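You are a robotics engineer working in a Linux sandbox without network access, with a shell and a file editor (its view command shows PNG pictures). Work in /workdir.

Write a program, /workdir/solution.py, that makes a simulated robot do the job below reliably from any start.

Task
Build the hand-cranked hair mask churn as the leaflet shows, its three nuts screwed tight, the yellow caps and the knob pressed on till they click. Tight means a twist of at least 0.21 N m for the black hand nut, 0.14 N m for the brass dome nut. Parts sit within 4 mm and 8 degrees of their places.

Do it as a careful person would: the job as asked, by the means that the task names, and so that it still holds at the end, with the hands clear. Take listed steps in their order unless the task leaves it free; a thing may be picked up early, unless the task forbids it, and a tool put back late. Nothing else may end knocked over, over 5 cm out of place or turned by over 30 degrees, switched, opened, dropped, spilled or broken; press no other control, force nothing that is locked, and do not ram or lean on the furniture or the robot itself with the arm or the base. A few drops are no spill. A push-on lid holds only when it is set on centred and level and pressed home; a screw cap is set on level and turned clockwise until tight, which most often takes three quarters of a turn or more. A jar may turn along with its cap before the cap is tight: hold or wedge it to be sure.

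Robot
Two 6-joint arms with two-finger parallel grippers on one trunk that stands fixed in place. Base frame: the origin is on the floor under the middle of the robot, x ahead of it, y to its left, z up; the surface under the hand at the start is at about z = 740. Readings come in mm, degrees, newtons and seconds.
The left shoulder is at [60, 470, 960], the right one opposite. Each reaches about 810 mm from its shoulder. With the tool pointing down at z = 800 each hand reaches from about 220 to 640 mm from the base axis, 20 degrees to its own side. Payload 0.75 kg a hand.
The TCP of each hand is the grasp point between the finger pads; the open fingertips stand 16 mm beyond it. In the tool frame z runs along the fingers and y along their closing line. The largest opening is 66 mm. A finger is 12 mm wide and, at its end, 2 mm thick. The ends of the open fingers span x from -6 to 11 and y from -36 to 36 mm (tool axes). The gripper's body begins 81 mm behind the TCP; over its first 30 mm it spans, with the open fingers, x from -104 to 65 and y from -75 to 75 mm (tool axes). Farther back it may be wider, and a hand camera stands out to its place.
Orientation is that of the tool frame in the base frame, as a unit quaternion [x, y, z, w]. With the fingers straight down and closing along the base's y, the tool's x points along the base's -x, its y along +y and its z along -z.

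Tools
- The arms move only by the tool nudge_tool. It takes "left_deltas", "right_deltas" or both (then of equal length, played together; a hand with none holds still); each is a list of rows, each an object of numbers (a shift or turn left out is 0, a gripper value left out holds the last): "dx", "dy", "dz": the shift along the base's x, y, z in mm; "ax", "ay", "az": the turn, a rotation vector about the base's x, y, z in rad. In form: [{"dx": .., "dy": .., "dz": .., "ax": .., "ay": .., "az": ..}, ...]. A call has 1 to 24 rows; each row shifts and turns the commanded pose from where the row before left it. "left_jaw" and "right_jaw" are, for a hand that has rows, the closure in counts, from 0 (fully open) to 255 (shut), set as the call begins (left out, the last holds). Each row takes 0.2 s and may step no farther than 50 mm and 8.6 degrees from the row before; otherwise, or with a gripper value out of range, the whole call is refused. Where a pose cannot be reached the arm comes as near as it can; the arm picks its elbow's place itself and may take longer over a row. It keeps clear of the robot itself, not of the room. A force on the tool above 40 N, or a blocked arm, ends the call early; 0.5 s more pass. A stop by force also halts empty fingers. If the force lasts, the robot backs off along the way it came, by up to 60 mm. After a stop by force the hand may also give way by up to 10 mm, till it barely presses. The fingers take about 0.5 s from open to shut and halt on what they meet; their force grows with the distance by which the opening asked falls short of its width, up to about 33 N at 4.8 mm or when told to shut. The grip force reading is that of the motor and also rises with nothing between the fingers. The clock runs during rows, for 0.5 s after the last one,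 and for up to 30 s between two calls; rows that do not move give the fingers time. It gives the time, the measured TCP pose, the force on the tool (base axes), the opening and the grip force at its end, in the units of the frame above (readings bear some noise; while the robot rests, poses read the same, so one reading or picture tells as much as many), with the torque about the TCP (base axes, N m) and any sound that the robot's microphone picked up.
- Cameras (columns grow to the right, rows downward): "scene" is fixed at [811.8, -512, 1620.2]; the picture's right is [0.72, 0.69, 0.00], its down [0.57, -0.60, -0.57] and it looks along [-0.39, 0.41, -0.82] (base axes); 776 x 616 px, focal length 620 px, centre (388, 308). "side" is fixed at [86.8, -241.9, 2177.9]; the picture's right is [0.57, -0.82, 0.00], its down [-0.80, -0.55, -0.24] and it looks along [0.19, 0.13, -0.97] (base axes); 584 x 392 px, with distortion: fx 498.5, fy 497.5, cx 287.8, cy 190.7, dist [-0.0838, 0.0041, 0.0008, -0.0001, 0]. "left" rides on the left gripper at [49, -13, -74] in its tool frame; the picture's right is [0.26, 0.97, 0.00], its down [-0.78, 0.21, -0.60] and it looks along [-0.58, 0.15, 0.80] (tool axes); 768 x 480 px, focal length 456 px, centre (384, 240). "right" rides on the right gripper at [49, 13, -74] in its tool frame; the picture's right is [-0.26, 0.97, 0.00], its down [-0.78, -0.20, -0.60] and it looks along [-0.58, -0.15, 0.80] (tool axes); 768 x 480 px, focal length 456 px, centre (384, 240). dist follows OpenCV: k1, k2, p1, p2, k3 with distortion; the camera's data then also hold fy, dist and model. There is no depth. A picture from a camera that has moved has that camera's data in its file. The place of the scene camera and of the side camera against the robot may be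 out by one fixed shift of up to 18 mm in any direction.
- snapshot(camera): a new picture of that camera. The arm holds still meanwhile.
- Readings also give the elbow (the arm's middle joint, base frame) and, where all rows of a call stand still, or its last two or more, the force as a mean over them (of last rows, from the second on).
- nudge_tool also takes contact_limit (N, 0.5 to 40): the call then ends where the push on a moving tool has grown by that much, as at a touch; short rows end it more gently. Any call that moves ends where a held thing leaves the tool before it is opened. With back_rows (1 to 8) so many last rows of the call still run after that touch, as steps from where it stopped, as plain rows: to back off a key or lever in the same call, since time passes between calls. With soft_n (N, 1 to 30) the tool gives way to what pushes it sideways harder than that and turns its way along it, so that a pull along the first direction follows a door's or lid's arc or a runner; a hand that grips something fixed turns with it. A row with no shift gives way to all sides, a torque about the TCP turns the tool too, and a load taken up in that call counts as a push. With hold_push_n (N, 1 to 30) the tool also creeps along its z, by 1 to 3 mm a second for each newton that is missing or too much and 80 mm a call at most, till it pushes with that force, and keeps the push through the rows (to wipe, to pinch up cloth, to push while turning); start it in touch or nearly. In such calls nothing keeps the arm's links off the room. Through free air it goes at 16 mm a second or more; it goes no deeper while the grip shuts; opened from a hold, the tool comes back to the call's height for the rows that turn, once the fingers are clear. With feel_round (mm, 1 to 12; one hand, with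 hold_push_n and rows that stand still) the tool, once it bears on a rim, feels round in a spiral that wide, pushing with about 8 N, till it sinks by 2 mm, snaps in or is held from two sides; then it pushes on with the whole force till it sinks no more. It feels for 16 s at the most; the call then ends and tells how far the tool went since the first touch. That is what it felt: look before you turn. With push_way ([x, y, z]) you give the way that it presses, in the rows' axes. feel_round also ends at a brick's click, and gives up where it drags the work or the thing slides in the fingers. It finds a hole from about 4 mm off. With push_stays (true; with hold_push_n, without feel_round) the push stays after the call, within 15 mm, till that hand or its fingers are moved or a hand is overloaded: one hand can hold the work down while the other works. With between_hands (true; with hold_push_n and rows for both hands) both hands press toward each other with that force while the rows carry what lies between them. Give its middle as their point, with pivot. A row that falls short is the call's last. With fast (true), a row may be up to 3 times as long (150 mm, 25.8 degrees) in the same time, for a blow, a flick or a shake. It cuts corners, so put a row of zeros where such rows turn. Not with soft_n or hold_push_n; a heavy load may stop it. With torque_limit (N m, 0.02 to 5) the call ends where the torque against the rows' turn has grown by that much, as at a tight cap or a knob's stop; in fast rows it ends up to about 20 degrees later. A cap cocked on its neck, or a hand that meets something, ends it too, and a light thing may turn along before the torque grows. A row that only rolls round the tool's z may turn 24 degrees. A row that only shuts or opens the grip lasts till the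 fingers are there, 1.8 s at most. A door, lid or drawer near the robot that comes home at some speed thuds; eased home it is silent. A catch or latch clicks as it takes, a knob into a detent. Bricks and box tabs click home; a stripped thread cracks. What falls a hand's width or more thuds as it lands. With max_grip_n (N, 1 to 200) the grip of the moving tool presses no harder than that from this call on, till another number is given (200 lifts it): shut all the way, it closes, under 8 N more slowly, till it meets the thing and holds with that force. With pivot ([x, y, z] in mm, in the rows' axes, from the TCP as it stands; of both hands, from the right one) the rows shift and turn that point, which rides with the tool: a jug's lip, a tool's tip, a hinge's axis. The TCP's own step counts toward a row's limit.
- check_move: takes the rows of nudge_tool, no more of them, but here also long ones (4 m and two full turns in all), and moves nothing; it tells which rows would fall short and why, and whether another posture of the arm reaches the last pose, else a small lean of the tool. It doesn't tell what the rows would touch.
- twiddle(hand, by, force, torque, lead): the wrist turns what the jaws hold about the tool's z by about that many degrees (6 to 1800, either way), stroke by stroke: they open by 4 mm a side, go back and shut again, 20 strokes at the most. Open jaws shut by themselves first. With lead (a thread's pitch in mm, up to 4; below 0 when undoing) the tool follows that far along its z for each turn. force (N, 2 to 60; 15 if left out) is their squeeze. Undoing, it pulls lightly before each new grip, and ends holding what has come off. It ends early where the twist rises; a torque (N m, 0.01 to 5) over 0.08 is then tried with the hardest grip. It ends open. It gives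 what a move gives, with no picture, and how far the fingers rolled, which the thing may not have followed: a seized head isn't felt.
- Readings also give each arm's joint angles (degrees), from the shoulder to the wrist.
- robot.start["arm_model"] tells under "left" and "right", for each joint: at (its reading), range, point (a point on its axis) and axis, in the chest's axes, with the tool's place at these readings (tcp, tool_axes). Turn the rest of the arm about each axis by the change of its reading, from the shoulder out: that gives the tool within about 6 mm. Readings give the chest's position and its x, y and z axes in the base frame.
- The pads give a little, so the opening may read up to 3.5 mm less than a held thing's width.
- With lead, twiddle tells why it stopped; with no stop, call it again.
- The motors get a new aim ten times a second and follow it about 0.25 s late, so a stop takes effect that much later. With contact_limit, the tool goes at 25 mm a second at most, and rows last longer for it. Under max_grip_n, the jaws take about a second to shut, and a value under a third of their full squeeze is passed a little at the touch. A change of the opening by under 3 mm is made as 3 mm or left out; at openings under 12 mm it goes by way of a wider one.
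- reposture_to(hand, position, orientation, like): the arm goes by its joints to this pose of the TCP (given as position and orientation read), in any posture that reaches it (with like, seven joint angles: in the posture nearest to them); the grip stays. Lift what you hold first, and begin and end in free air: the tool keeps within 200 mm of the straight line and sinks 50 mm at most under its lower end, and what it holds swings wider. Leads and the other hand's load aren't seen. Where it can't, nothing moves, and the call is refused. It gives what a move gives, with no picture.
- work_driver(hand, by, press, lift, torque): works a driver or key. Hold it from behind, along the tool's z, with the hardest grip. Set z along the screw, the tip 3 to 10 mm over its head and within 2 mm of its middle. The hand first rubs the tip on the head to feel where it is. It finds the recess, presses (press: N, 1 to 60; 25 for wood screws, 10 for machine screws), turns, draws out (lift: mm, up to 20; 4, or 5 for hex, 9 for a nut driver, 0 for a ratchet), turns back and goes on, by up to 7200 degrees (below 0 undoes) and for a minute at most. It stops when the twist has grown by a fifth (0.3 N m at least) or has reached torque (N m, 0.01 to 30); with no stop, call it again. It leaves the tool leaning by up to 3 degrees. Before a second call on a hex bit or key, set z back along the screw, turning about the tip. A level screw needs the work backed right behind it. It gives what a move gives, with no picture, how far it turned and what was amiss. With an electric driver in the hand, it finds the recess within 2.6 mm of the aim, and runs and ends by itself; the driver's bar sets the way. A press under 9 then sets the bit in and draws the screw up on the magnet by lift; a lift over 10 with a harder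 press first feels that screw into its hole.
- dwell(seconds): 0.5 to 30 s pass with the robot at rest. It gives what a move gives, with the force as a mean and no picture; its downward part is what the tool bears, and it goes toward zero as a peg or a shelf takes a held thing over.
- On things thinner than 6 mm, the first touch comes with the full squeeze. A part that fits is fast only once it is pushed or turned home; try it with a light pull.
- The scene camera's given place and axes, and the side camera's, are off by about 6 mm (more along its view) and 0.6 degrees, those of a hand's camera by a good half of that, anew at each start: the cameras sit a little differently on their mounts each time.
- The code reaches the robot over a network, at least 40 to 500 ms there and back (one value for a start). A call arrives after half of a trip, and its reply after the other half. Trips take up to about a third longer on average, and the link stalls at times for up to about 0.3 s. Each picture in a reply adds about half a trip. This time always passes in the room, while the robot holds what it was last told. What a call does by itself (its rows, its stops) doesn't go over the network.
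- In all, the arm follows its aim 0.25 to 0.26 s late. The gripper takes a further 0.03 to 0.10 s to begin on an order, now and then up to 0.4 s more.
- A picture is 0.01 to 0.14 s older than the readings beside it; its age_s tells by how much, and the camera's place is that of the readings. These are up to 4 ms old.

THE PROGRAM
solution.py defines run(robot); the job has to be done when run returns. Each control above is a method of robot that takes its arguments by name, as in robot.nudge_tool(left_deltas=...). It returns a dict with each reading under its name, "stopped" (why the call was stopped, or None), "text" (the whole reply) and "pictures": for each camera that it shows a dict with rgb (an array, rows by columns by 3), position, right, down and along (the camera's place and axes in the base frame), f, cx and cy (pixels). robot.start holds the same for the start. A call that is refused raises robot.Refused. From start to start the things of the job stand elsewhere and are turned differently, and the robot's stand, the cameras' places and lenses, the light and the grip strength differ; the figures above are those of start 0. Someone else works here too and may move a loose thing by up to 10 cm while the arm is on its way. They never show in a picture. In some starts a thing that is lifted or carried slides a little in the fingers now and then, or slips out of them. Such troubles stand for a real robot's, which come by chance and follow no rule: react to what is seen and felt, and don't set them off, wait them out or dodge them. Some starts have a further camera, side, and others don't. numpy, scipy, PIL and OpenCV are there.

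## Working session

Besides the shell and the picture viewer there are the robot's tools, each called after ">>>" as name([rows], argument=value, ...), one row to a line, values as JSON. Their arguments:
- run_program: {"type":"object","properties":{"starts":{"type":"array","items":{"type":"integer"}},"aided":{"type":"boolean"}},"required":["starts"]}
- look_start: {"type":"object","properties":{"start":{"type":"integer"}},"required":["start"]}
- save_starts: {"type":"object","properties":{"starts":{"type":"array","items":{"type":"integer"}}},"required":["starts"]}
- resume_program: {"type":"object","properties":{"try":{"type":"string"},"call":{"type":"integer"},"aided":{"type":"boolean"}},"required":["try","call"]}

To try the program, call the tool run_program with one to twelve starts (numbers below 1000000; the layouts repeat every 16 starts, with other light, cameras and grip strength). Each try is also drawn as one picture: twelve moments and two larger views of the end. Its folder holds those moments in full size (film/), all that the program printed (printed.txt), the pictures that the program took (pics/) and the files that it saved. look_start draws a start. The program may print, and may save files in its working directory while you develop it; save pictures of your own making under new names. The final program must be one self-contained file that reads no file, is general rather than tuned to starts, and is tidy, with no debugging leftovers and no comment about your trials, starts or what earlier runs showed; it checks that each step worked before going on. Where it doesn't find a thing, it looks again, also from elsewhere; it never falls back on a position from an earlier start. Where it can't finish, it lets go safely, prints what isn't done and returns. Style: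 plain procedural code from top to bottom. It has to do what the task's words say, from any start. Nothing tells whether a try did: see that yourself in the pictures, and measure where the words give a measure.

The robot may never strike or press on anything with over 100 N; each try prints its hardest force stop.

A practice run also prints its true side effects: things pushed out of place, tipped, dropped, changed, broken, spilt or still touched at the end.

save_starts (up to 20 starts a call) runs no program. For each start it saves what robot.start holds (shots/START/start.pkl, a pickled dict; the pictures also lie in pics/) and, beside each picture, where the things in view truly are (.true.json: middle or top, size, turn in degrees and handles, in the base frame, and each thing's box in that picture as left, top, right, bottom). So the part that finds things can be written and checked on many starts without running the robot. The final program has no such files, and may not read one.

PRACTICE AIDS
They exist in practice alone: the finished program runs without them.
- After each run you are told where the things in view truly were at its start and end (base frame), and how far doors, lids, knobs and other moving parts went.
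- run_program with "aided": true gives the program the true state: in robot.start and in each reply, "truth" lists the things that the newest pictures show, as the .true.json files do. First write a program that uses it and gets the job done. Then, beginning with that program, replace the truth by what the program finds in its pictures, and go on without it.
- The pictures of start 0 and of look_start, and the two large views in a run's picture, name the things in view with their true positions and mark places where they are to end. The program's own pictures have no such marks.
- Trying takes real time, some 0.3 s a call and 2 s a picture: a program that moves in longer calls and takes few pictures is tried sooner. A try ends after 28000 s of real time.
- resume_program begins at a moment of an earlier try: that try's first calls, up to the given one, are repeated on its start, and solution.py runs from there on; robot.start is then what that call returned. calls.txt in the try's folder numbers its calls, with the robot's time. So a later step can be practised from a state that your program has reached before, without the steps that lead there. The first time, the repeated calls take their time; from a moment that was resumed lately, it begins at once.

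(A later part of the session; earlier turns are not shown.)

```bash
cd /workdir; cat src/s7*.py
```

```text
# ---------------------------------------------------------------- planning

def block(low, high, step=11.):
    axes = [np.linspace(a, b, int((b - a) / step) + 2) for a, b in zip(low, high)]
    points = np.stack(np.meshgrid(*axes), -1).reshape(-1, 3)
    return points[((points == low) | (points == high)).any(1)]


def wireframe(corners, step):
    return np.vstack([np.linspace(a, b, int(norm(b - a) / step) + 2) for i, a in enumerate(corners) for b in corners[:i]])


def thinned(points, cell):
    return points[np.unique(np.round(points / cell), axis=0, return_index=True)[1]]


BODY = thinned(np.vstack([block([-24, -75, -115], [24, 75, -81]), block([-35, -35, -240], [35, 35, -81]),
                          block([-104, -28, -135], [-30, 28, -84]), block([24, -25, -98], [66, 25, -70])]), 8)
CLAW = np.vstack([FINGER, thinned(wireframe(FINGER, 2), 4), thinned(wireframe(KNUCKLE, 4), 8)])
MAP_CORNER, MAP_CELL = np.array([0., -800.]), 2.
MAP = np.stack(np.meshgrid(np.arange(450), np.arange(800), indexing='ij'), -1) * MAP_CELL + MAP_CORNER
# The ribs and pegs of the mat, on which parts are laid out.
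HOLDERS = kind('holders', 'mat', [solid(box(8, 58, u, 103), 0, 8) for u in (-90, 90)] +
               [solid(circle(4, u, v), 0, 30) for u, v in ((200, 28), (275, 28), (350, 48), (350, 113))])
# The front edge (x, z) of the shelf that carries the arms, and the balls round the hand (centre, radius) that have to clear it.
SHELF, GUARDS = (144, 834), np.array([[0, 38, -55, 81], [0, -38, -55, 81], [-144, 0, -110, 35], [0, 0, -118, 108]])
REACH = 588.
TILTS = np.r_[-170:-50:10, -50:90:5, 90:181:10]
PARK = {hand: pose(DOWN, [290, 400 * side, 1040]) for hand, side in SIDE.items()}
# Where a kind is gripped: x, y, height of the fingertips, how far they reach past its axis, width, step of the closing direction.
HOLDS = {'base': [(x, 0, z, 6, 8, 15) for x in (105, -105) for z in (40, 70, 95, 110.5)],
         'pot': [(0, y, 42, 10, 3, 15) for y in (52.5, -52.5)],
         'bar': [(x, 0, 22, 9, 6, 15) for x in (20, -20)],
         'paddle': [(0, 0, 62, 8, 12, 15)],
         'sleeve': [(0, 0, 58, 10, 20, 15)],
         'bridge': [(x, 0, -2, 6, 50, 180) for x in (-5, -15, 5, 15)],
         'nut': [(0, 0, z, 5, 29, 15) for z in (4, 6)],
         'collar': [(0, 0, z, 3, 24, 15) for z in (1, 3)],
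         'bush': [(0, 0, z, 3, 28, 15) for z in (7, 9)],
         'gear': [(0, 0, z, 4, 47, 36) for z in (2, 4)],
         'cap': [(0, 0, z, 5, 18, 15) for z in (2, 4)],
         'big gear': [(0, 0, 16, 8, 24, 15)],
         'crank': [(0, 0, z, 4, 32, 15) for z in (1, 3)],
         'knob': [(0, 0, 12, 6, 22, 15)],
         'dome nut': [(0, 0, z, 6, 24, 15) for z in (3, 6)]}
failed_grips = []


def grasps(name, tilts):
    """The tool's poses in a part's frame at which it can be gripped, and a cost for each. A tilt above 0 lowers the camera."""
    found, costs = [], []
    for x, y, low, past, _, step in HOLDS[name]:
        yaws = np.arange(0, 360, step) + 90 * (name == 'gear')
        tilt, yaw = (a.ravel() * DEG for a in np.meshgrid(tilts, yaws))
        R = rot_y(-tilt) @ DOWN
        centre = np.outer(low + past * np.abs(np.cos(tilt)) + 5 * np.abs(np.sin(tilt)), UP) + [0, y, 0]
        found.append(pose(rot_z(yaw), [x, 0, 0]) @ pose(R, centre - R @ [3 * ('nut' not in name), 0, 15.5 - past]))
        costs.append(np.abs(tilt / DEG - 12) / 30 + .5 * (low > HOLDS[name][0][2]) + np.abs(x - HOLDS[name][0][0]) / 30 * (name == 'bridge'))
    return np.vstack(found), np.concatenate(costs)


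def opening(name):
    return min(max(HOLDS[name][0][4] + 12, 18), 59)


def cells(points):
    index = np.round((points[..., :2] - MAP_CORNER) / MAP_CELL).astype(int)
    return np.clip(index[..., 0], 0, MAP.shape[0] - 1), np.clip(index[..., 1], 0, MAP.shape[1] - 1)


def heights(parts):
    """A map of the heights of the table, the leaflet, the wall and some parts."""
    if 'mat' not in things:
        return np.full(MAP.shape[:2], MAT + 122, np.float32)
    x, y = np.moveaxis(MAP - things['mat']['T'][:2, 3], -1, 0)
    H = np.where((x > 260) | (x < -230), TABLE + 50, floor(MAP))
    H = np.where((x > 195) & (np.abs(y) < 270), TABLE + 30 + 1.3 * (x - 195), H)
    H = np.float32(np.where(y < -622, 2000, np.where(MAP[..., 0] < SHELF[0] + 30, SHELF[1] + 30, H)))
    shapes = []
    for part in (*parts, dict(HOLDERS, T=things['mat']['T'])):
        for s in part['solids'] * (part['name'] != 'mat'):
            rim = s['rod'] if 'rod' in s else [np.r_[p, z] for p in s['outline']['p'][::2] for z in (s['z0'], s['z1'])]
            points = apply(part['T'], np.array(rim))
            shapes.append((points[:, 2].max(), points, 'rod' in s or any(hole.get('r', 0) > 30 for hole in s['holes'])))
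    drawn = np.zeros_like(H)
    for top, points, hollow in sorted(shapes, key=lambda shape: shape[0]):
        hull = cv2.convexHull(np.int32((points[:, 1::-1] - MAP_CORNER[::-1]) / MAP_CELL * 16))
        if hollow:
            cv2.polylines(drawn, [hull], True, top, 1, shift=4)
        else:
            cv2.fillConvexPoly(drawn, hull, top, shift=4)
    return np.maximum(H, drawn)


def grown(H, margin):
    size = 2 * round(margin / MAP_CELL) + 1
    return cv2.dilate(H, cv2.getStructuringElement(cv2.MORPH_ELLIPSE, (size, size)))


def headroom(H, T, points):
    """For each pose, how far the lowest of some points that ride with it lies above a map of heights."""
    W = apply(T, points)
    return (W[..., 2] - H[cells(W)]).min(-1)


def strain(hand, T, reach=REACH):
    """How awkward tool poses are for an arm; infinite where it cannot take them."""
    q = joints_for(hand, T) / DEG
    wrist = norm(apply(inverse(arms[hand]['stand']) @ T, [0, 0, -HAND]) - SHOULDER[hand])
    clear = (norm(np.maximum(apply(T, GUARDS[:, :3])[..., ::2] - SHELF, 0)) > GUARDS[:, 3]).all(-1)
    able = (clear & (wrist < reach) & (wrist > 230) & (q[..., 1] < 67) & (q[..., 2] < 160) & (np.abs(q[..., 3]) < 115) &
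            (q[..., 4] > 14) & (q[..., 4] < 118) & (np.abs(q[..., 5]) < 162) & (T[..., 2, 2] < -.05))
    cost = ((np.maximum(wrist - 535, 0) / 35) ** 2 + (q[..., 3] / 70) ** 2 + (q[..., 5] / 110) ** 2 +
            (np.maximum(45 - q[..., 4], 0) / 20) ** 2)
    return np.where(able, cost, np.inf)


def grip_costs(hand, T, part, others, rise):
    """What it costs to grip a part among others with the tool at each of the poses T, and to go up from there by rise."""
    _, first, same = np.unique(np.round(T.reshape(-1, 16) @ np.sqrt(np.arange(16)), 5), return_index=True, return_inverse=True)
    T = T[first]
    cost = np.maximum(strain(hand, T), strain(hand, shifted(T, UP * rise), REACH + 8) - 1.5)
    for failed in failed_grips:
        cost += 3 * (norm(T[:, :3, 3] - failed[:3, 3]) < 25) * ((T[:, :3, :3] * failed[:3, :3]).sum((1, 2)) > 2.7)
    able = np.flatnonzero(np.isfinite(cost))
    fingers = np.vstack(finger_corners(CLAW, opening(part['name'])))
    around, every = heights(others), heights([*others, part])
    for H, points, least, penalty in ((grown(every, 2), fingers, 0, np.inf), (grown(every, 8), BODY, 5, np.inf),
                                      (grown(around, 5), fingers, -.1, 1.), (grown(around, 16), BODY, 14, .7)):
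        for batch in np.array_split(able, len(able) // 400 + 1):
            cost[batch] += np.where(headroom(H, T[batch], points) < least, penalty, 0)
        able = able[np.isfinite(cost[able])]
    return cost[same]


def apart(key):
    return [part for name, part in things.items() if name != key]


def turned(T, period):
    """The poses that look like T for a part with this period."""
    return T @ pose(rot_z(np.arange(0, 360, period or 15) * DEG), np.zeros(3))


def plan_grip(key, start, goals, rise, tilts=TILTS):
    """The cost, hand and grasp that best take a part from its pose start to one of some goals, and that goal."""
    part, best = things[key], (np.inf,)
    G, own = grasps(part['name'], tilts)
    for hand in SIDE:
        cost = own + grip_costs(hand, start @ G, dict(part, T=start), apart(key), 50)
        able = np.flatnonzero(np.isfinite(cost))
        if len(able):
            T = (goals[:, None] @ G[able]).reshape(-1, 4, 4)
            total = cost[able] + 1.5 * grip_costs(hand, T, dict(part, T=goals[0]), apart(key), rise).reshape(len(goals), -1)
            i, j = np.unravel_index(total.argmin(), total.shape)
            best = min(best, (total[i, j], hand, G[able[j]], goals[i]), key=lambda plan: plan[0])
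    return best


def outer_points(hand, width=0):
    """Points on the outside of a hand, opened at least to a width, and of what it holds, in the tool's frame."""
    arm = arms[hand]
    points = [BODY, *finger_corners(CLAW[::3], max(arm['width'], width))]
    return np.vstack(points + ([apply(arm['grip'], things[arm['held']]['skin'])] if arm['held'] else []))


def ways(hand, start, end):
    """The ways between two poses, the shortest first: how far they rise at either end, and the poses that they pass between."""
    found = []
    for up, down in np.ndindex(7, 7):
        ends = [shifted(start, UP * up * 25), shifted(end, UP * down * 25)]
        top = max(T[2, 3] for T in ends)
        near = [shifted(T, 120 * unit((SHOULDER[hand] - T[:3, 3]) * [1, 1, 0]) + UP * (top - T[2, 3])) for T in ends]
        able = np.isfinite(strain(hand, np.array(ends + near))) | [up == 0, down == 0, False, False]
        found += [(up + down + cost, up, down, [ends[0], *detour, ends[1]]) for cost, detour, usable in (
            (0, [], True), (4, near[:1], able[2]), (4, near[1:], able[3]), (5, [shifted(PARK[hand], [70, -200 * SIDE[hand], 0])], True),
            (7, near, able[2] and able[3])) if usable and able[0] and able[1]]
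    return [way[1:] for way in sorted(found, key=lambda way: way[0])]


def clearest_way(hand, T, points):
    """The shortest way to a pose on which some points of a hand keep well clear of everything, or else the clearest way."""
    tops, choice = heights(apart(arms[hand]['held'])), ways(hand, arms[hand]['T'], T)
    for margin in (14, 6):
        H, best = grown(tops, margin), (0, None)
        for way in choice:
            q = joints_for(hand, np.array(way[2]))
            samples = np.vstack([np.linspace(a, b, int(np.abs(b - a).max() / (2.5 * DEG)) + 2) for a, b in zip(q, q[1:])])
            room = headroom(H, np.array([tool_at(hand, sample) for sample in samples]), points).min()
            if room > 16:
                return way
            best = max(best, (room, way), key=lambda found: found[0])
        if best[1]:
            return best[1]
    raise Trouble(f'the {hand} hand has no clear way')


def travel(hand, T, jaw=None):
    """Takes a hand, with what it holds, to a pose: straight up, across where that clears everything, and straight down."""
    held = arms[hand]['held']
    up, down, poses = clearest_way(hand, T, outer_points(hand, jaw or 0))
    if up:
        go(hand, poses[0], pace=20)
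    path = list(joints_for(hand, np.array(poses[1:]))) + straight(hand, poses[-1], T) * (down > 0)
    follow({hand: path}, pace=24 if held else 36, rest=1, jaw=None if held else jaw)


def park(hand):
    if norm(arms[hand]['T'][:3, 3] - PARK[hand][:3, 3]) > 15:
        travel(hand, PARK[hand])


def other(hand):
    return 'left' if hand == 'right' else 'right'


def sighting(hand, point, yaw, distance, least):
    """The pose, leaning by least degrees or what the reach asks, from which a hand's camera sees a point from about a distance."""
    outwards = unit(np.r_[point[:2] - SHOULDER[hand][:2], 0])
    R = np.array([turn(np.cross(outwards, UP) * tilt * DEG) for tilt in range(least, 60, 5)]) @ rot_z(-SIDE[hand] * yaw * DEG) @ DOWN
    H = grown(heights(list(things.values())), 14)
    for more in (0, 30, 60):
        T = pose(R, point - R @ apply(MOUNT[hand], (distance + more) * unit(np.array([0, -.2, 1]))))
        able = np.flatnonzero((strain(hand, T) < 4) & (headroom(H, T, outer_points(hand, 66)) > 16))
        if len(able):
            return T[able[0]]
    return None


def vantage(hand, near, point, radius):
    """The pose, close to near and turned like it, from which a hand's camera best sees what lies round a point, past its fingers and load."""
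    arm, R = arms[hand], near[:3, :3]
    rays = unit(np.array([(u, v, 1) for u in (0, -.2, .2, -.4, .4) for v in (-.1, -.25)]))
    distances = np.repeat(np.arange(110, 260, 20.) + radius, len(rays))
    T = pose(R, point - apply(arm['mount'], np.tile(rays, (8, 1)) * distances[:, None]) @ R.T)
    room = headroom(grown(heights(apart(arm['held'])), 14), T, outer_points(hand, 66 * (not arm['held'])))
    able = np.flatnonzero((room > 16) & np.isfinite(strain(hand, T)))
    if not len(able):
        raise Trouble(f'the {hand} hand has no place to look from')
    ring = point + np.c_[circle(radius)['p'][::3], np.ones(len(circle(radius)['p'][::3]))]
    view = dict(T=arm['mount'], tool=np.eye(4), f=456, centre=np.array([384, 240]), image=np.zeros((480, 768)))
    mask_fingers(view, arm['width'] if arm['held'] else 66)
    costs = []
    for i in able:
        shown, eye = in_picture(view, project(view, apply(inverse(T[i]), ring))), apply(T[i], arm['mount'][:3, 3])
        for key, part in things.items():
            back = inverse(T[i] @ arm['grip'] if key == arm['held'] else part['T'])
            if key == arm['held'] or (part.get('seat') is not None and norm(middle(part) - point) < 150):
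                shown &= ~hidden(part['solids'], apply(back, ring), apply(back, eye))
        below = in_picture(view, project(view, apply(inverse(T[i]), [[*point[:2], max(point[2] - 50, MAT)]])))[0]
        costs.append(distances[i] + 250 * (1 - shown.mean()) - 70 * below + 3 * (i % len(rays)) + .5 * norm(T[i, :3, 3] - near[:3, 3]))
    return T[able[np.argmin(costs)]]
```

```bash
cd /workdir; cat src/s8*.py src/s9*.py
```

```text
# ---------------------------------------------------------------- looking round

# Points to look at, for the left hand and mirrored for the right, each with the tool's yaw in degrees.
SURVEY = ((330, 430, 15), (330, 270, 15), (330, 100, 15), (450, 20, -20), (500, 0, 100), (560, 120, 50), (570, 280, 15),
          (570, 440, 15), (440, 360, -50), (430, 230, 110))


def views_of(hand, sights, distance, least=0):
    views = []
    for point, yaw in sights:
        T = sighting(hand, point, yaw, distance, least)
        if T is not None:
            travel(hand, T, jaw=66)
            views.append(look(hand))
    return views


def table_sights(hand, yaw_by=0):
    return [(np.array([x, y * SIDE[hand], MAT]), yaw + yaw_by) for x, y, yaw in SURVEY]


def survey():
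    """Looks the table over with both hands, calibrates them and finds the parts."""
    views = []
    for hand in SIDE:
        park(hand)
    for hand in SIDE:
        own = views_of(hand, table_sights(hand), 320)
        park(hand)
        measure_mount(hand, own)
        for view in own:
            aim_view(view)
            mask_fingers(view, 66)
        measure_cast(hand, own)
        views += own
    things['mat'] = find_mat(views)
    for names in (('base', 'bridge'), ('pot', 'bar', 'big gear', 'sleeve'), ('knob', 'bush', 'cap', 'dome nut', 'nut', 'gear')):
        find_all(views, names)
        calibrate(views, [part for part in things.values() if lean(part['T']) < DEG], (6, 5, 4, 3, 2, 2, 1.5))
    find_all(views, ('crank', 'paddle', 'collar'))
    for hand, arm in arms.items():
        arm['T'] = tool_at(hand, arm['q'])
    for key in [name + ' 2' * k for name, part in KINDS.items() for k in range(part['count'])]:
        if key not in things:
            search(key, things['mat']['T'][:3, 3])
    things['base']['seat'] = np.eye(4)


def rounds_of_views(point):
    """Ever more views: first round a point, then of the whole table, then of the whole table from other sides."""
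    ring = [(point + [x, y, 0], yaw) for x, y, yaw in ((0, 0, 15), (-70, 0, 60), (0, 70, -30), (70, 0, 40), (0, -70, 0))]
    views = []
    for sights in ([ring, ring], map(table_sights, SIDE), [table_sights(hand, 35) for hand in SIDE]):
        for hand, own in zip(SIDE, sights):
            views += views_of(hand, [sight for sight in own if sight[0][1] * SIDE[hand] > -110], 290)
            park(hand)
        yield views


def search(key, near):
    """Finds a loose part anew."""
    part = KINDS[key.removesuffix(' 2')]
    for views in rounds_of_views(np.r_[near[:2], MAT]):
        found = find(views, part, apart(key))
        if found and found[0]['score'] > .42:
            things[key] = found[0]
            return
    raise Trouble(f'the {key} is nowhere to be seen')


def search_churn():
    """Finds the base anew, with all that is built on it."""
    T, loose = things['base']['T'], [part for key, part in things.items() if key not in built()]
    for views in rounds_of_views(T[:3, 3]):
        for guess in find(views, KINDS['base'], loose, within=norm(GRID - T[:2, 3]) < 150):
            start = at(*guess['T'][:2, 3], MAT, heading(T) + wrap(heading(guess['T']) - heading(T), np.pi)) @ inverse(T)
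            motion, share, _, _ = fit(best_views(views, middle(guess), 4), [things[key] for key in built()], T[:3, 3],
                                      [5, 5, .5, .002, .002, .05], loose, start, (12, *CLOSE))
            if share > .4:
                move_churn(motion)
                things['base']['lost'] = False
                return
    raise Trouble('the churn is nowhere to be seen')


# ---------------------------------------------------------------- handling

CLOSE = (9, 7, 5, 3, 2, 1.5)
# How far the parts that are free to move in their seats may have shifted and turned there.
PLAY = {'bar': [1.5, 1.5, .1, .003, .003, .04], 'paddle': [1, 1, .1, .012, .012, .05], 'gear': [.7, .7, .1, .01, .01, .07],
        'cap': [.7, .7, .1, .01, .01, .01], 'big gear': [.4, .4, .1, .01, .01, .07], 'crank': [.7, .7, .5, .03, .03, .06],
        'knob': [1.5, 1.5, 1, .03, .03, .01]}


def built():
    return [key for key, part in things.items() if part.get('seat') is not None]


def move_churn(motion):
    for key in built():
        things[key] = moved(things[key], motion)


def check_churn(view, again=False):
    """Fits the firm parts of the churn, as one, to a view; again means that a view from close by was fitted just before."""
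    T = things['base']['T']
    if not again:
        move_churn(at(*T[:2, 3], MAT, heading(T)) @ inverse(T))
    firm = [key for key in built() if things[key]['name'] not in PLAY]
    tries = [([.5, .5, .5, .001, .001, .002], CLOSE[2:])] if again else [([1.5, 1.5, 1.2, .003, .003, .007], CLOSE),
                                                                         ([7, 7, 1.2, .003, .003, .04], (30, 22, 16, 12, *CLOSE))]
    for spread, reaches in tries:
        motion, share, count, _ = fit([view], [things[key] for key in firm], view['tool'][:3, 3], spread,
                                      [part for key, part in things.items() if key not in firm], reaches=reaches)
        if count > 25 and share > .42:
            move_churn(motion)
            return True
    return False


def need_churn(view):
    if not check_churn(view):
        things['base']['lost'] = True
        raise Trouble('the churn is not where it was')


def check_part(views, key, spread, lifts=(0,), spins=()):
    """Fits one part to close views, also trying it higher up by lifts and turned by spins; tells whether it is about where it was."""
    part, others = things[key], apart(key)
    guesses = [part] + [glide(views, moved(part, at(0, 0, lift)), others, 2 * spread[0])[1] for lift in lifts]
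    guesses += [dict(part, T=part['T'] @ at(0, 0, 0, spin * DEG)) for spin in spins]
    fits = [refined(views, guess, others, spread, CLOSE) for guess in guesses]
    best = max(fits, key=lambda guess: guess['share'] + .03 * (guess is fits[0]))
    if best['share'] > .35:
        things[key] = best
    return best['share'] > .35


def check_play(view, key):
    """Fits a built part to a view if it is free to move in its seat; the crank may have swung round far."""
    name = things[key]['name']
    if name in PLAY:
        check_part([view], key, PLAY[name], spins=range(-36, 37, 6) if name == 'crank' else ())


def check_grip(view):
    """Fits the held part to a view of its hand; it may have slid down between the pads, swung or spun."""
    arm = arms[view['hand']]
    part, own, pads = things[arm['held']], [dict(view, T=arm['mount'])], np.array([3., 0, 10])
    down, axis = -view['tool'][2, :3] * [1, 0, 1], arm['grip'][:3, 2]
    swings, spins = (-.3, -.15, 0, .15, .3), (-.4, -.2, 0, .2, .4) if part['period'] else (0,)
    tries = ((0, .8, [(0, 0, 0)]), (.08, .5, [(slide, 0, 0) for slide in np.arange(1.5, min(25, part['height']), 1.5)]),
             (.14, .42, [(slide, swing, spin) for slide in (-4, 0, 4, 8) for swing in swings for spin in spins]))
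    best = -1, arm['grip']
    for doubt, enough, slips in tries:
        for slide, swing, spin in slips:
            grip = twist(np.r_[slide * down, spin * axis + [0, swing, 0]], pads) @ arm['grip']
            motion, share, _, _ = fit(own, [dict(part, T=grip)], pads, [1.5, .5, 1.2, .01, .02 + .2 * doubt, .03 + .2 * doubt], reaches=CLOSE[1:])
            best = max(best, (share - doubt, motion @ grip), key=lambda guess: guess[0])
        if best[0] > enough:
            break
    motion, share, _, _ = fit(own, [dict(part, T=best[1])], pads, [1, .5, 1, .01, .015, .02], reaches=CLOSE[2:])
    if share > .4:
        arm['grip'] = motion @ best[1]
    part['T'] = view['tool'] @ arm['grip']
    return share > .4


def close_in(hand, T, width):
    """Brings the fingers, opened to a width, down round what is to be gripped with the tool at T."""
    travel(hand, shifted(T, UP * 22), jaw=width)
    line_up(hand, shifted(T, UP * 9), -UP, np.zeros(3), 1.8, 1)
    nudge(hand, UP * (T[2, 3] - arms[hand]['T'][2, 3]), pace=4)


def pick(key, hand, grasp):
    arm, part = arms[hand], things[key]
    park(other(hand))
    travel(hand, vantage(hand, part['T'] @ grasp, middle(part), part['size']), jaw=66)
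    give = .01 + .04 * (lean(part['T']) > DEG)
    view = look(hand)
    part['lost'] = True
    if not check_part([view], key, [3, 3, .7, give, give, .05]):
        raise Trouble(f'the {key} is not where it was')
    failed_grips.append(things[key]['T'] @ grasp)
    close_in(hand, things[key]['T'] @ grasp, opening(part['name']))
    set_jaw(hand, 0, max_grip_n=200)
    if abs(arm['width'] + 1 - HOLDS[part['name']][0][4]) > 3.2:
        raise Trouble(f'the {key} is not between the fingers')
    grip = inverse(arm['T']) @ things[key]['T']
    arm.update(held=key, grip=shifted(grip, [0, -apply(grip, grasp[:3, 3])[1], 0]))
    things[key]['lost'] = False
    failed_grips.pop()
    nudge(hand, UP * 40, pace=8)


def height(hand, goal):
    """How far the held part is above a goal."""
    return (inverse(goal) @ held_pose(hand))[2, 3]


def fitting_points(part):
    """The points of a part that have to meet their goal."""
    return np.array([(-105, 0, 0), (105, 0, 0)] if part['name'] == 'bridge' else [(0, 0, 0)])


def aside(hand, goal):
    points = fitting_points(things[arms[hand]['held']])
    return norm((apply(inverse(goal) @ held_pose(hand), points) - points)[:, :2]).max()


def lower(hand, goal, level):
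    """Lowers the held part to a level above its goal, step by step while it follows; tells whether it got there."""
    start = arms[hand]['T']
    top = aimed = height(hand, goal)
    while (before := height(hand, goal)) > level + 1.5 and aside(hand, goal) < 6:
        aimed = min(aimed - 2.5, max(level, before - 10))
        go(hand, shifted(start, goal[:3, 2] * (aimed - top)), pace=3.5, rest=1, touching=True)
        if height(hand, goal) > max(aimed + 5, before - 1.5):
            break
    return height(hand, goal) < level + 2.5 and aside(hand, goal) < 6


def hover(hand, goal, level):
    """Lines the held part up at a level above its goal."""
    grip = arms[hand]['grip']
    points = apply(grip, fitting_points(things[arms[hand]['held']]))
    line_up(hand, goal @ at(0, 0, level) @ inverse(grip), -goal[:3, 2], points, .9, 2)


def let_go(hand):
    """Eases the push off and opens the fingers a little."""
    arm = arms[hand]
    nudge(hand, np.zeros(3))
    for _ in range(5):
        if arm['force'][2] > 6:
            send({hand: [row([0, 0, (arm['force'][2] - 3) / 2.2])]})
    key, arm['held'] = arm['held'], None
    things[key]['T'] = held_pose(hand)
    set_jaw(hand, opening(things[key]['name']))


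def free_spot(part, R, hands):
    """The pose, turned by R, in which a part can be set down on level ground, handy for some hands and with room round it."""
    H = heights([other for other in things.values() if other is not part])
    level = (H == floor(MAP)) & on_table(MAP)
    room = np.maximum(*(cv2.distanceTransform(np.uint8(level & (H == z)), cv2.DIST_L2, 3) for z in (MAT, TABLE))) * MAP_CELL
    around = cv2.distanceTransform(np.uint8(H <= MAT + 1), cv2.DIST_L2, 3) * MAP_CELL
    remote = np.max([norm(MAP - SHOULDER[hand][:2]) for hand in hands], 0)
    cost = (np.maximum(np.abs(remote - 420), 40) + np.maximum(310 - MAP[..., 0], 0) - 1.5 * np.minimum(around, 45) +
            .05 * norm(MAP - middle(part)[:2]) + 1e4 * (room < norm((part['skin'] - part['middle']) @ R[:2].T).max() + 5))
    return settled(part, R, MAP.reshape(-1, 2)[cost.argmin()])['T']


def set_down(hand, goal):
    """Stands the held part on the table."""
    travel(hand, goal @ at(0, 0, 25) @ inverse(arms[hand]['grip']))
    check_grip(look(hand))
    hover(hand, goal, 9)
    lower(hand, goal, -1)
    key = arms[hand]['held']
    let_go(hand)
    things[key] = settled(things[key], goal[:3, :3], middle(things[key]))


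def halts(part, T):
    """The poses in which a part that lies at T may be laid down on its way: upright, or on its side if it is not upright yet."""
    ways = [rot_z(yaw * DEG) for yaw in range(0, part['period'] or 90, 90)]
    if lean(T) > 40 * DEG and 90 in part['rests']:
        ways += [rot_z(yaw * DEG) @ rot_y(90 * DEG) @ rot_z(45 * DEG) for yaw in range(0, 360, 90)]
    return [turned(free_spot(part, R, hands), 360 if part['period'] > 45 else part['period'])
            for hands in (SIDE, ['left' if T[1, 3] > 0 else 'right']) for R in ways]


def plan_fetch(key, start, goals, rise, tilts, most=2):
    """The cheapest way to take a part from start to one of some goals, with at most so many halts: its cost and its legs."""
    direct = plan_grip(key, start, goals, rise, tilts)
    best = direct[0], [direct]
    if most and direct[0] > 6:
        firsts = sorted((plan_grip(key, start, halt, 30) for halt in halts(things[key], start)), key=lambda leg: leg[0])
        for further in range(most):
            for first in firsts:
                if first[0] + 4 + 12 * further < best[0]:
                    cost, legs = plan_fetch(key, first[3], goals, rise, tilts, further)
                    best = min(best, (first[0] + 3 + cost, [first, *legs]), key=lambda plan: plan[0])
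    return best
# ---------------------------------------------------------------- moving the churn within reach

STUD_TOPS, AXLE_TOP = [(-105, 0, 120), (105, 0, 120)], (-45, 0, 171)


def stretch(T, points, hands):
    """For poses of the base, the longest way from the nearest shoulder to the wrist of an upright hand over one of some points."""
    wrists = apply(T, np.array(points) + [0, 0, HAND + 20])
    return np.min([norm(wrists - SHOULDER[hand]) for hand in hands], 0).max(-1)


def between(A, B, share):
    return twist(share * untwist(B @ inverse(A), A[:3, 3]), A[:3, 3]) @ A


def base_site(points, hands):
    """The pose to which the base can be slid, clear of the loose parts, that brings some of its points best within reach."""
    T = things['base']['T']
    H = grown(heights([part for key, part in things.items() if key not in built()]), 6)
    if 'bridge' not in built():
        H = np.maximum(H, heights([dict(things['bridge'], solids=[solid(box(130, 82), 0, 8)])]))
    blocked = ((H > MAT + 1) | (floor(MAP) < MAT)) & (np.abs((MAP - T[:2, 3]) @ T[:2, :2]) > [127, 67]).any(-1)
    sole = thinned(block([-125, -65, 0], [125, 65, 0], 9), 1)
    askew = wrap(heading(T) - heading(things['mat']['T']), np.pi)
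    turns = [0, -askew / 2, -askew, -askew - 10 * DEG, -askew + 10 * DEG]
    moves = np.stack(np.meshgrid(np.arange(-120, 41, 4.), np.arange(-300, 301, 4.), turns), -1).reshape(-1, 3)

    def along(moves, t):
        return pose(rot_z(heading(T) + t * moves[:, 2]), T[:3, 3] + t * moves * [1, 1, 0])

    ends = along(moves, 1)
    far = np.max([np.minimum(*(stretch(ends, [top], [hand]) for top in STUD_TOPS)) for hand in SIDE], 0)
    cost = np.maximum(stretch(ends, points, hands), 562) + .2 * np.maximum(far - 650, 0)
    moves = moves[np.argsort(cost + .03 * norm(moves[:, :2]) + 40 * np.abs(askew + moves[:, 2]))]
    for batch in np.array_split(moves, len(moves) // 500):
        for t in np.linspace(1, 0, 12, endpoint=False):
            batch = batch[~blocked[cells(apply(along(batch, t), sole))].any(1)]
        if len(batch):
            return along(batch, 1)[0]
    return T


def plan_slide(goal):
    """What it costs to slide the base to a goal, and for each hand the part and the grasp: a stud, or the nut on it."""
    start, total, grips = things['base']['T'], 0, {}
    for hand, side in SIDE.items():
        stud = max(apply(start, STUD_TOPS), key=lambda point: side * point[1])
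        key = next((key for key in ('nut', 'nut 2') if key in built() and norm(middle(things[key]) - stud) < 20), 'base')
        G, own = grasps(things[key]['name'], np.arange(-10, 51, 5))
        T = things[key]['T'] @ G
        cost = own + np.where(norm(T[:, :2, 3] - stud[:2]) < 30, 0, np.inf) + grip_costs(hand, T, things[key], apart(key), 40)
        move_churn(goal @ inverse(start))
        cost += grip_costs(hand, things[key]['T'] @ G, things[key], apart(key), 40)
        move_churn(start @ inverse(goal))
        total += cost.min() / 4
        grips[hand] = key, G[cost.argmin()]
    return total, grips


def carry_base(stages):
    """Lifts the base, which both hands hold, just off the mat, takes it through stages of motions, and sets it down."""
    tools, lag = {hand: arms[hand]['T'] for hand in SIDE}, dict(left=4 * UP, right=4 * UP)
    for motions in stages:
        for _ in range(3):
            aims = {hand: shifted(motions @ tools[hand], 6 * UP) for hand in SIDE}
            through = follow({hand: joints_for(hand, shifted(aims[hand], lag[hand])) for hand in SIDE}, rest=2, touching=True, may_stop=True)
            miss = {hand: (aims[hand][-1] - arms[hand]['T'])[:3, 3] for hand in SIDE}
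            if not through or max(map(norm, miss.values())) < 3:
                break
            motions, lag = motions[-1:], {hand: lag[hand] + .7 * miss[hand] for hand in SIDE}
    ends = {hand: shifted(arms[hand]['T'], UP * (tools[hand] - arms[hand]['T'])[2, 3]) for hand in SIDE}
    follow({hand: [joints_for(hand, ends[hand])] for hand in SIDE}, pace=3, rest=1, may_stop=True)
    return tools


def slide_base(goal):
    """Moves the base to a goal with both hands."""
    cost, grips = plan_slide(goal)
    if cost == np.inf:
        raise Trouble('the base cannot be gripped')
    for hand, (key, grasp) in grips.items():
        T = things[key]['T'] @ grasp
        travel(hand, vantage(hand, T, T[:3, 3], 20), jaw=66)
        need_churn(look(hand))
        close_in(hand, things[key]['T'] @ grasp, opening(things[key]['name']))
    send({hand: [row([0])] for hand in SIDE}, jaw=0, max_grip_n=200)
    if any(abs(arms[hand]['width'] + 1 - HOLDS[things[key]['name']][0][4]) > 3.2 for hand, (key, _) in grips.items()):
        raise Trouble('the base is not between the fingers')
    start = things['base']['T']
    count = int(norm(apply(goal, STUD_TOPS) - apply(start, STUD_TOPS)).max() / 6) + 2
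    motions = np.array([between(start, goal, k / count) @ inverse(start) for k in range(count + 1)])
    tools = carry_base([motions[:1], motions[1:]])
    was, now = (np.array([T[:3, 3] * [1, 1, 0] for T in poses]) for poses in (tools.values(), [arms[hand]['T'] for hand in SIDE]))
    angle = np.arctan2(*(now[0] - now[1])[1::-1]) - np.arctan2(*(was[0] - was[1])[1::-1])
    move_churn(twist(np.r_[(now - was).mean(0), UP * angle], was.mean(0)))
    for hand, (key, _) in grips.items():
        set_jaw(hand, opening(things[key]['name']) + 6)
    for hand in SIDE:
        T = arms[hand]['T']
        travel(hand, vantage(hand, T, T[:3, 3], 20), jaw=66)
        check_churn(look(hand))
```

```bash
cd /workdir; cat src/sa*.py src/sb*.py
```

```text
# ---------------------------------------------------------------- building

# The leaflet's steps: the kind of part, its seat on the base (x, y, z, yaw in degrees), the kind of part that it goes on,
# and how far above its seat it meets that.
STEPS = (('pot', (25, 0, 18, 0), 'base', 5), ('bar', (25, 0, 21.7, 0), 'base', 66),
         ('paddle', (5, 0, 34, 0), 'bar', 28), ('paddle', (45, 0, 34, 0), 'bar', 28),
         ('sleeve', (-105, 0, 18, 0), 'base', 102), ('sleeve', (105, 0, 18, 0), 'base', 102),
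         ('bridge', (0, 0, 100, 0), 'base', 37),
         ('nut', (105, 0, 108, 0), 'base', 12), ('nut', (-105, 0, 108, 0), 'base', 12),
         ('collar', (-45, 0, 108, 0), 'base', 63), ('bush', (5, 0, 101.5, 0), 'paddle', 33), ('bush', (45, 0, 101.5, 0), 'paddle', 33),
         ('gear', (5, 0, 116, 90), 'paddle', 21), ('gear', (45, 0, 116, 0), 'paddle', 21),
         ('cap', (5, 0, 129, 0), 'paddle', 8), ('cap', (45, 0, 129, 0), 'paddle', 8),
         ('big gear', (-45, 0, 116, 0), 'base', 55), ('crank', (-45, 0, 150, 90), 'big gear', 21),
         ('dome nut', (-45, 0, 162, 0), 'base', 9), ('knob', (-45, 45, 159, 0), 'crank', 17))
# How far above their seats squares or teeth meet, and the steps in degrees by which the part is turned there till it drops in.
TURNS = {'gear': (13, 6), 'big gear': (12, 4), 'crank': (10, 4)}
# The levels just above those at which the parts that pass over the paddles meet their holes.
SECOND_ENTRY = {'bridge': 24, 'bush': 9.5}
# The twist to which nuts are tightened, how far above their seats their threads begin, and how far the wrist swings to either side.
TIGHT, THREAD, SWING = {'nut': .3, 'dome nut': .22}, 7, 150 * DEG


def nearest_built(name, seat):
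    return min((key for key in built() if things[key]['name'] == name), key=lambda key: norm((things[key]['seat'] - seat)[:3, 3]))


def goal_on(host, seat):
    """Where a seat is, going by where the part is that carries it."""
    return things[host]['T'] @ inverse(things[host]['seat']) @ seat


def seated(key, seat):
    """The pose of a part in the middle of a seat, turned as it is. The crank's arm weighs it down to one side."""
    place = things['base']['T'] @ seat
    droop = twist(np.array([0, 0, 0, 0, 5 * DEG * (key == 'crank'), 0]), np.array([12, 0, 0]))
    return place @ at(0, 0, 0, heading(inverse(place) @ things[key]['T'])) @ droop


def snap(key):
    things[key]['T'] = seated(key, things[key]['seat'])


def plan_step(name, seat, rise):
    """The cheapest way to bring a loose part of a kind to a seat: its cost, its legs and the part's key."""
    goals = turned(things['base']['T'] @ seat, KINDS[name]['period'])
    tilts = np.zeros(1) if name in TIGHT else np.arange(-50, 51, 5)
    plans = [(*plan_fetch(key, part['T'], goals, rise, tilts), key) for key, part in things.items()
             if part['name'] == name and key not in built()]
    return min(plans, key=lambda plan: plan[0])


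def bring_within_reach(name, seat, rise):
    """Slides the base towards one arm where that makes a step much easier; gives the plan for the step."""
    start, plan, gain = things['base']['T'], plan_step(name, seat, rise), 1.5 if name in TIGHT else 4.5
    best = plan[0] - gain, None
    for hand in SIDE if max(leg[0] for leg in plan[1]) > gain + 1 else ():
        site = base_site([seat[:3, 3] + 10 * UP], [hand])
        if norm(apply(site, STUD_TOPS) - apply(start, STUD_TOPS)).max() > 8 and (cost := plan_slide(site)[0]) < best[0]:
            move_churn(site @ inverse(start))
            best = min(best, (cost + plan_step(name, seat, rise)[0], site), key=lambda way: way[0])
            move_churn(start @ inverse(site))
    if best[1] is None:
        return plan
    slide_base(best[1])
    return plan_step(name, seat, rise)


def centre_base():
    """Slides the base to where both arms reach it best."""
    points = [AXLE_TOP, *STUD_TOPS]
    site, now = base_site(points, SIDE), stretch(things['base']['T'], points, SIDE)
    if now > 575 and stretch(site, points, SIDE) < now - 4:
        slide_base(site)


def fetch(name, seat, rise):
    """Takes up a loose part of a kind; gives the hand, and the seat turned as the part is to come on it."""
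    cost, legs, key = bring_within_reach(name, seat, rise)
    if cost == np.inf:
        raise Trouble(f'no hand can bring the {key} to its place')
    for leg in legs:
        _, hand, grasp, goal = leg
        pick(key, hand, grasp)
        if leg is not legs[-1]:
            set_down(hand, goal)
    return hand, inverse(things['base']['T']) @ goal


def watch(hand):
    """Lets the free hand look at the churn and the held part, and takes the churn to lie against that part as it shows."""
    key, helper = arms[hand]['held'], other(hand)
    stud = max(apply(things['base']['T'], STUD_TOPS), key=lambda point: point[1] * SIDE[helper])
    for view in views_of(helper, [(stud, 80)], 210, 25):
        if check_churn(view):
            seen = refined([view], things[key], apart(key), [3, 3, 3, .02, .02, .02], CLOSE)
            if seen['share'] > .4:
                move_churn(things[key]['T'] @ inverse(seen['T']))


def aim(hand, host, seat, entry):
    """Looks at the host and the held part, and lines that up just above where they meet; gives the goal."""
    arm, goal = arms[hand], goal_on(host, seat)
    blind = arm['held'] == 'bridge'
    if not blind:
        travel(hand, vantage(hand, goal @ at(0, 0, entry + 20) @ inverse(arm['grip']), apply(goal, [0, 0, entry]), 15))
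        view = look(hand)
        check_grip(view)
        need_churn(view)
        check_play(view, host)
    travel(hand, goal_on(host, seat) @ at(0, 0, entry + 24) @ inverse(arm['grip']))
    for _ in range(5):
        hover(hand, goal_on(host, seat), entry + 8)
        view = look(hand)
        if not check_grip(view):
            raise Trouble(f'it is unclear how the {arm["held"]} lies in the fingers')
        if blind:
            watch(hand)
        else:
            check_churn(view, again=True)
        goal = goal_on(host, seat)
        if aside(hand, goal) < .9 and height(hand, goal) > entry + 2 and lean(inverse(goal) @ held_pose(hand)) < 1.5 * DEG:
            break
    return goal


def shift_to(hand, goal, within):
    """Moves the held part, with what it draws along, close to a goal."""
    for _ in range(5):
        if aside(hand, goal) > within:
            go(hand, goal @ inverse(arms[hand]['grip']), rest=1)


def mesh(hand, goal, place):
    """Lowers a part with a square or teeth, turning it to and fro till it drops in, and then turns it as its place is turned."""
    arm = arms[hand]
    level, step = TURNS[things[arm['held']]['name']]
    lower(hand, goal, level + 3)
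    for count in (1, -1, 2, -2, 3, -3, 0):
        if lower(hand, goal, level - 6):
            break
        nudge(hand, UP * 4)
        go(hand, goal @ at(0, 0, level - 1, count * step * DEG) @ inverse(arm['grip']), touching=True)
    if not lower(hand, goal, level - 6) or not lower(hand, goal, .5):
        return False
    turn_to(hand, place)
    return True


def turn_to(hand, place):
    """Turns the held part about its axis, with the gears that it drives, as its place is turned."""
    askew = wrap(heading(place) - heading(held_pose(hand)))
    if abs(askew) > 3 * DEG:
        go(hand, held_pose(hand) @ at(0, 0, 0, askew) @ inverse(arms[hand]['grip']), touching=True)


def press(hand):
    """Presses the held part home; tells whether it clicked."""
    T = arms[hand]['T']
    sounds.clear()
    for force in (24, 33, 42, 54):
        bear(hand, T, force)
        if any('snap' in sound or 'click' in sound for sound in sounds):
            return True
    return False


def settle(hand, goal, seat, entry):
    """Brings the held part from above its goal into its seat, a nut onto its thread; tells whether it got there."""
    name, place = things[arms[hand]['held']]['name'], things['base']['T'] @ seat
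    end = THREAD if name in TIGHT else .5
    if not lower(hand, goal, max(entry - 6, end)):
        return False
    if name in TURNS:
        return mesh(hand, goal, place)
    if name in SECOND_ENTRY:
        goal = place if name == 'bush' else goal
        lower(hand, goal, SECOND_ENTRY[name])
        shift_to(hand, goal @ at(0, 0, SECOND_ENTRY[name]), .9)
    if not lower(hand, goal, end):
        return False
    if name in ('cap', 'knob') and not press(hand):
        return False
    if name in ('bar', 'paddle', 'knob'):
        shift_to(hand, place @ at(0, 0, -1.5 if name == 'knob' else 1.5), 1.1)
    if name in TIGHT:
        bear(hand, arms[hand]['T'], 3)
        roll(hand, SWING, torque_limit=.15)
    return True


def over_nut(hand, key):
    """The upright pose in which a hand, with its wrist swung back, grips a nut."""
    T = pose(DOWN, things[key]['T'][:3, 3] + 20 * UP)
    return T @ at(0, 0, 0, -SWING - joints_for(hand, T)[5])


def tighten(hand, key):
    """Turns a nut that sits on its thread with a light grip, stroke by stroke, till it is snug, and then tight with a hard grip."""
    arm, name = arms[hand], things[key]['name']
    width, snug, tight = HOLDS[name][0][4] + 9, False, False
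    for _ in range(20):
        if norm(arm['T'][:3, 3] - over_nut(hand, key)[:3, 3]) > 10:
            travel(hand, shifted(over_nut(hand, key), UP * 22), jaw=width)
        roll(hand, -SWING)
        view = look(hand)
        need_churn(view)
        if not check_part([view], key, [1, 1, 1.5, .005, .005, .15], (0, -2.5, 2.5)):
            things[key].update(lost=True, thread=None)
            raise Trouble(f'the {key} is not on its thread')
        miss = (over_nut(hand, key) - arm['T'])[:3, 3]
        if norm(miss[:2]) > 2.2 or abs(miss[2]) > 3 or lean(arm['T']) < 178 * DEG:
            close_in(hand, over_nut(hand, key), width)
        set_jaw(hand, 0, max_grip_n=200 if snug else 12)
        if snug:
            tight = arm['width'] > width - 12 and not roll(hand, arm['q'][5] + 35 * DEG, pace=1.5, torque_limit=TIGHT[name])
        snug = not snug and not roll(hand, SWING, pace=16, torque_limit=.12)
        set_jaw(hand, width)
        if tight:
            return
    raise Trouble(f'the {key} does not get tight')


def verify(hand, key, seat):
    """Looks, from several sides if need be, whether a part that was let go sits in its seat, and enters it as built."""
    near = arms[hand]['T']
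    for spin in (0, -35, 35):
        things[key].update(T=seated(key, seat), seat=None)
        part = things[key]
        travel(hand, vantage(hand, twist(np.r_[0, 0, 0, UP * spin * DEG], middle(part)) @ near, middle(part), min(part['size'], 40)), jaw=66)
        view = look(hand)
        part['seat'] = seat
        check_churn(view)
        found = check_part([view], key, [2, 2, 1.5, .015, .015, .06], (0, -2.5, 3, 6)) and things[key]['share'] > .45
        off = inverse(seated(key, seat)) @ things[key]['T']
        if found and off[2, 3] < 3 and norm(off[:2, 3]) < 4 and lean(off) < 6 * DEG:
            snap(key)
            for movable in {key, 'crank'} & {*built()}:
                check_play(view, movable)
            return
    things[key].update(lost=not found, seat=None)
    raise Trouble(f'the {key} does not sit in its place')


def put_on(name, seat, host, entry):
    """Fetches a part and leaves it in its seat; gives the hand, the part's key and the seat turned as the part is."""
    hand, seat = fetch(name, seat, entry + 25)
    key = arms[hand]['held']
    for x, y in ((0, 0), (0, 0), (1.2, 0), (-1.2, 0), (0, 1.2), (0, -1.2)):
        goal = aim(hand, host, seat @ at(x, y, 0), entry) @ at(-x, -y, 0)
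        if settle(hand, goal, seat, entry):
            let_go(hand)
            return hand, key, seat
        nudge(hand, UP * (entry + 15 - height(hand, goal)), pace=8)
    raise Trouble(f'the {key} does not go into its place')


def install(name, place, host_name, entry):
    """Does one step of the leaflet; a nut that is on its thread already is only tightened."""
    seat = at(*place[:3], place[3] * DEG)
    host = nearest_built(host_name, seat)
    started = [part['thread'] for key, part in things.items() if part.get('thread') and key not in built()]
    hand, key, seat = started[0] if started else put_on(name, seat, host, entry)
    if name in TIGHT:
        things[key]['thread'] = hand, key, seat
    park(other(hand))
    if name in TIGHT:
        tighten(hand, key)
    verify(hand, key, seat)
    if name == 'bush':
        snap(host)


def plan_halt(hand):
    """A free place on the table where a hand can stand what it holds."""
    arm = arms[hand]
    part = things[arm['held']]
    spot = free_spot(part, np.eye(3), [hand])
    goals = turned(spot, 0) if lean(held_pose(hand)) < 40 * DEG else np.vstack(halts(part, held_pose(hand)))
    return goals[grip_costs(hand, goals @ inverse(arm['grip']), dict(part, T=goals[0]), apart(arm['held']), 30).argmin()]


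def free_hands():
    """Stands what is held on the table, and takes both hands clear."""
    for hand, arm in arms.items():
        if arm['held']:
            set_down(hand, plan_halt(hand))
        elif arm['width'] < 60:
            set_jaw(hand, min(arm['width'] + 14, 66))
        park(hand)


def recover():
    """Frees both hands, and finds anew what is not known to be where it was."""
    if things.get('base', {}).get('lost'):
        search_churn()
    free_hands()
    for key in [key for key, part in things.items() if part.get('lost')]:
        search(key, middle(things[key]))
def persist(action, *arguments):
    """Tries an action again, after putting things right, when it does not work out."""
    for attempt in range(6):
        try:
            if attempt:
                recover()
            return action(*arguments)
        except Trouble as trouble:
            print(f'Trouble: {trouble}.')
            reason = trouble
    raise reason


def run(robot):
    global link
    link = robot
    start_arms()
    left = list(STEPS)
    try:
        persist(survey)
        persist(centre_base)
        while left:
            persist(install, *left[0])
            del left[0]
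    except Trouble as trouble:
        print(f'Giving up, since {trouble}. Not built on: {", ".join(step[0] for step in left)}.')
    for _ in range(3):
        try:
            free_hands()
            break
        except Trouble as trouble:
            print(f'Trouble: {trouble}.')
    if not left:
        print('The churn is built.')
```

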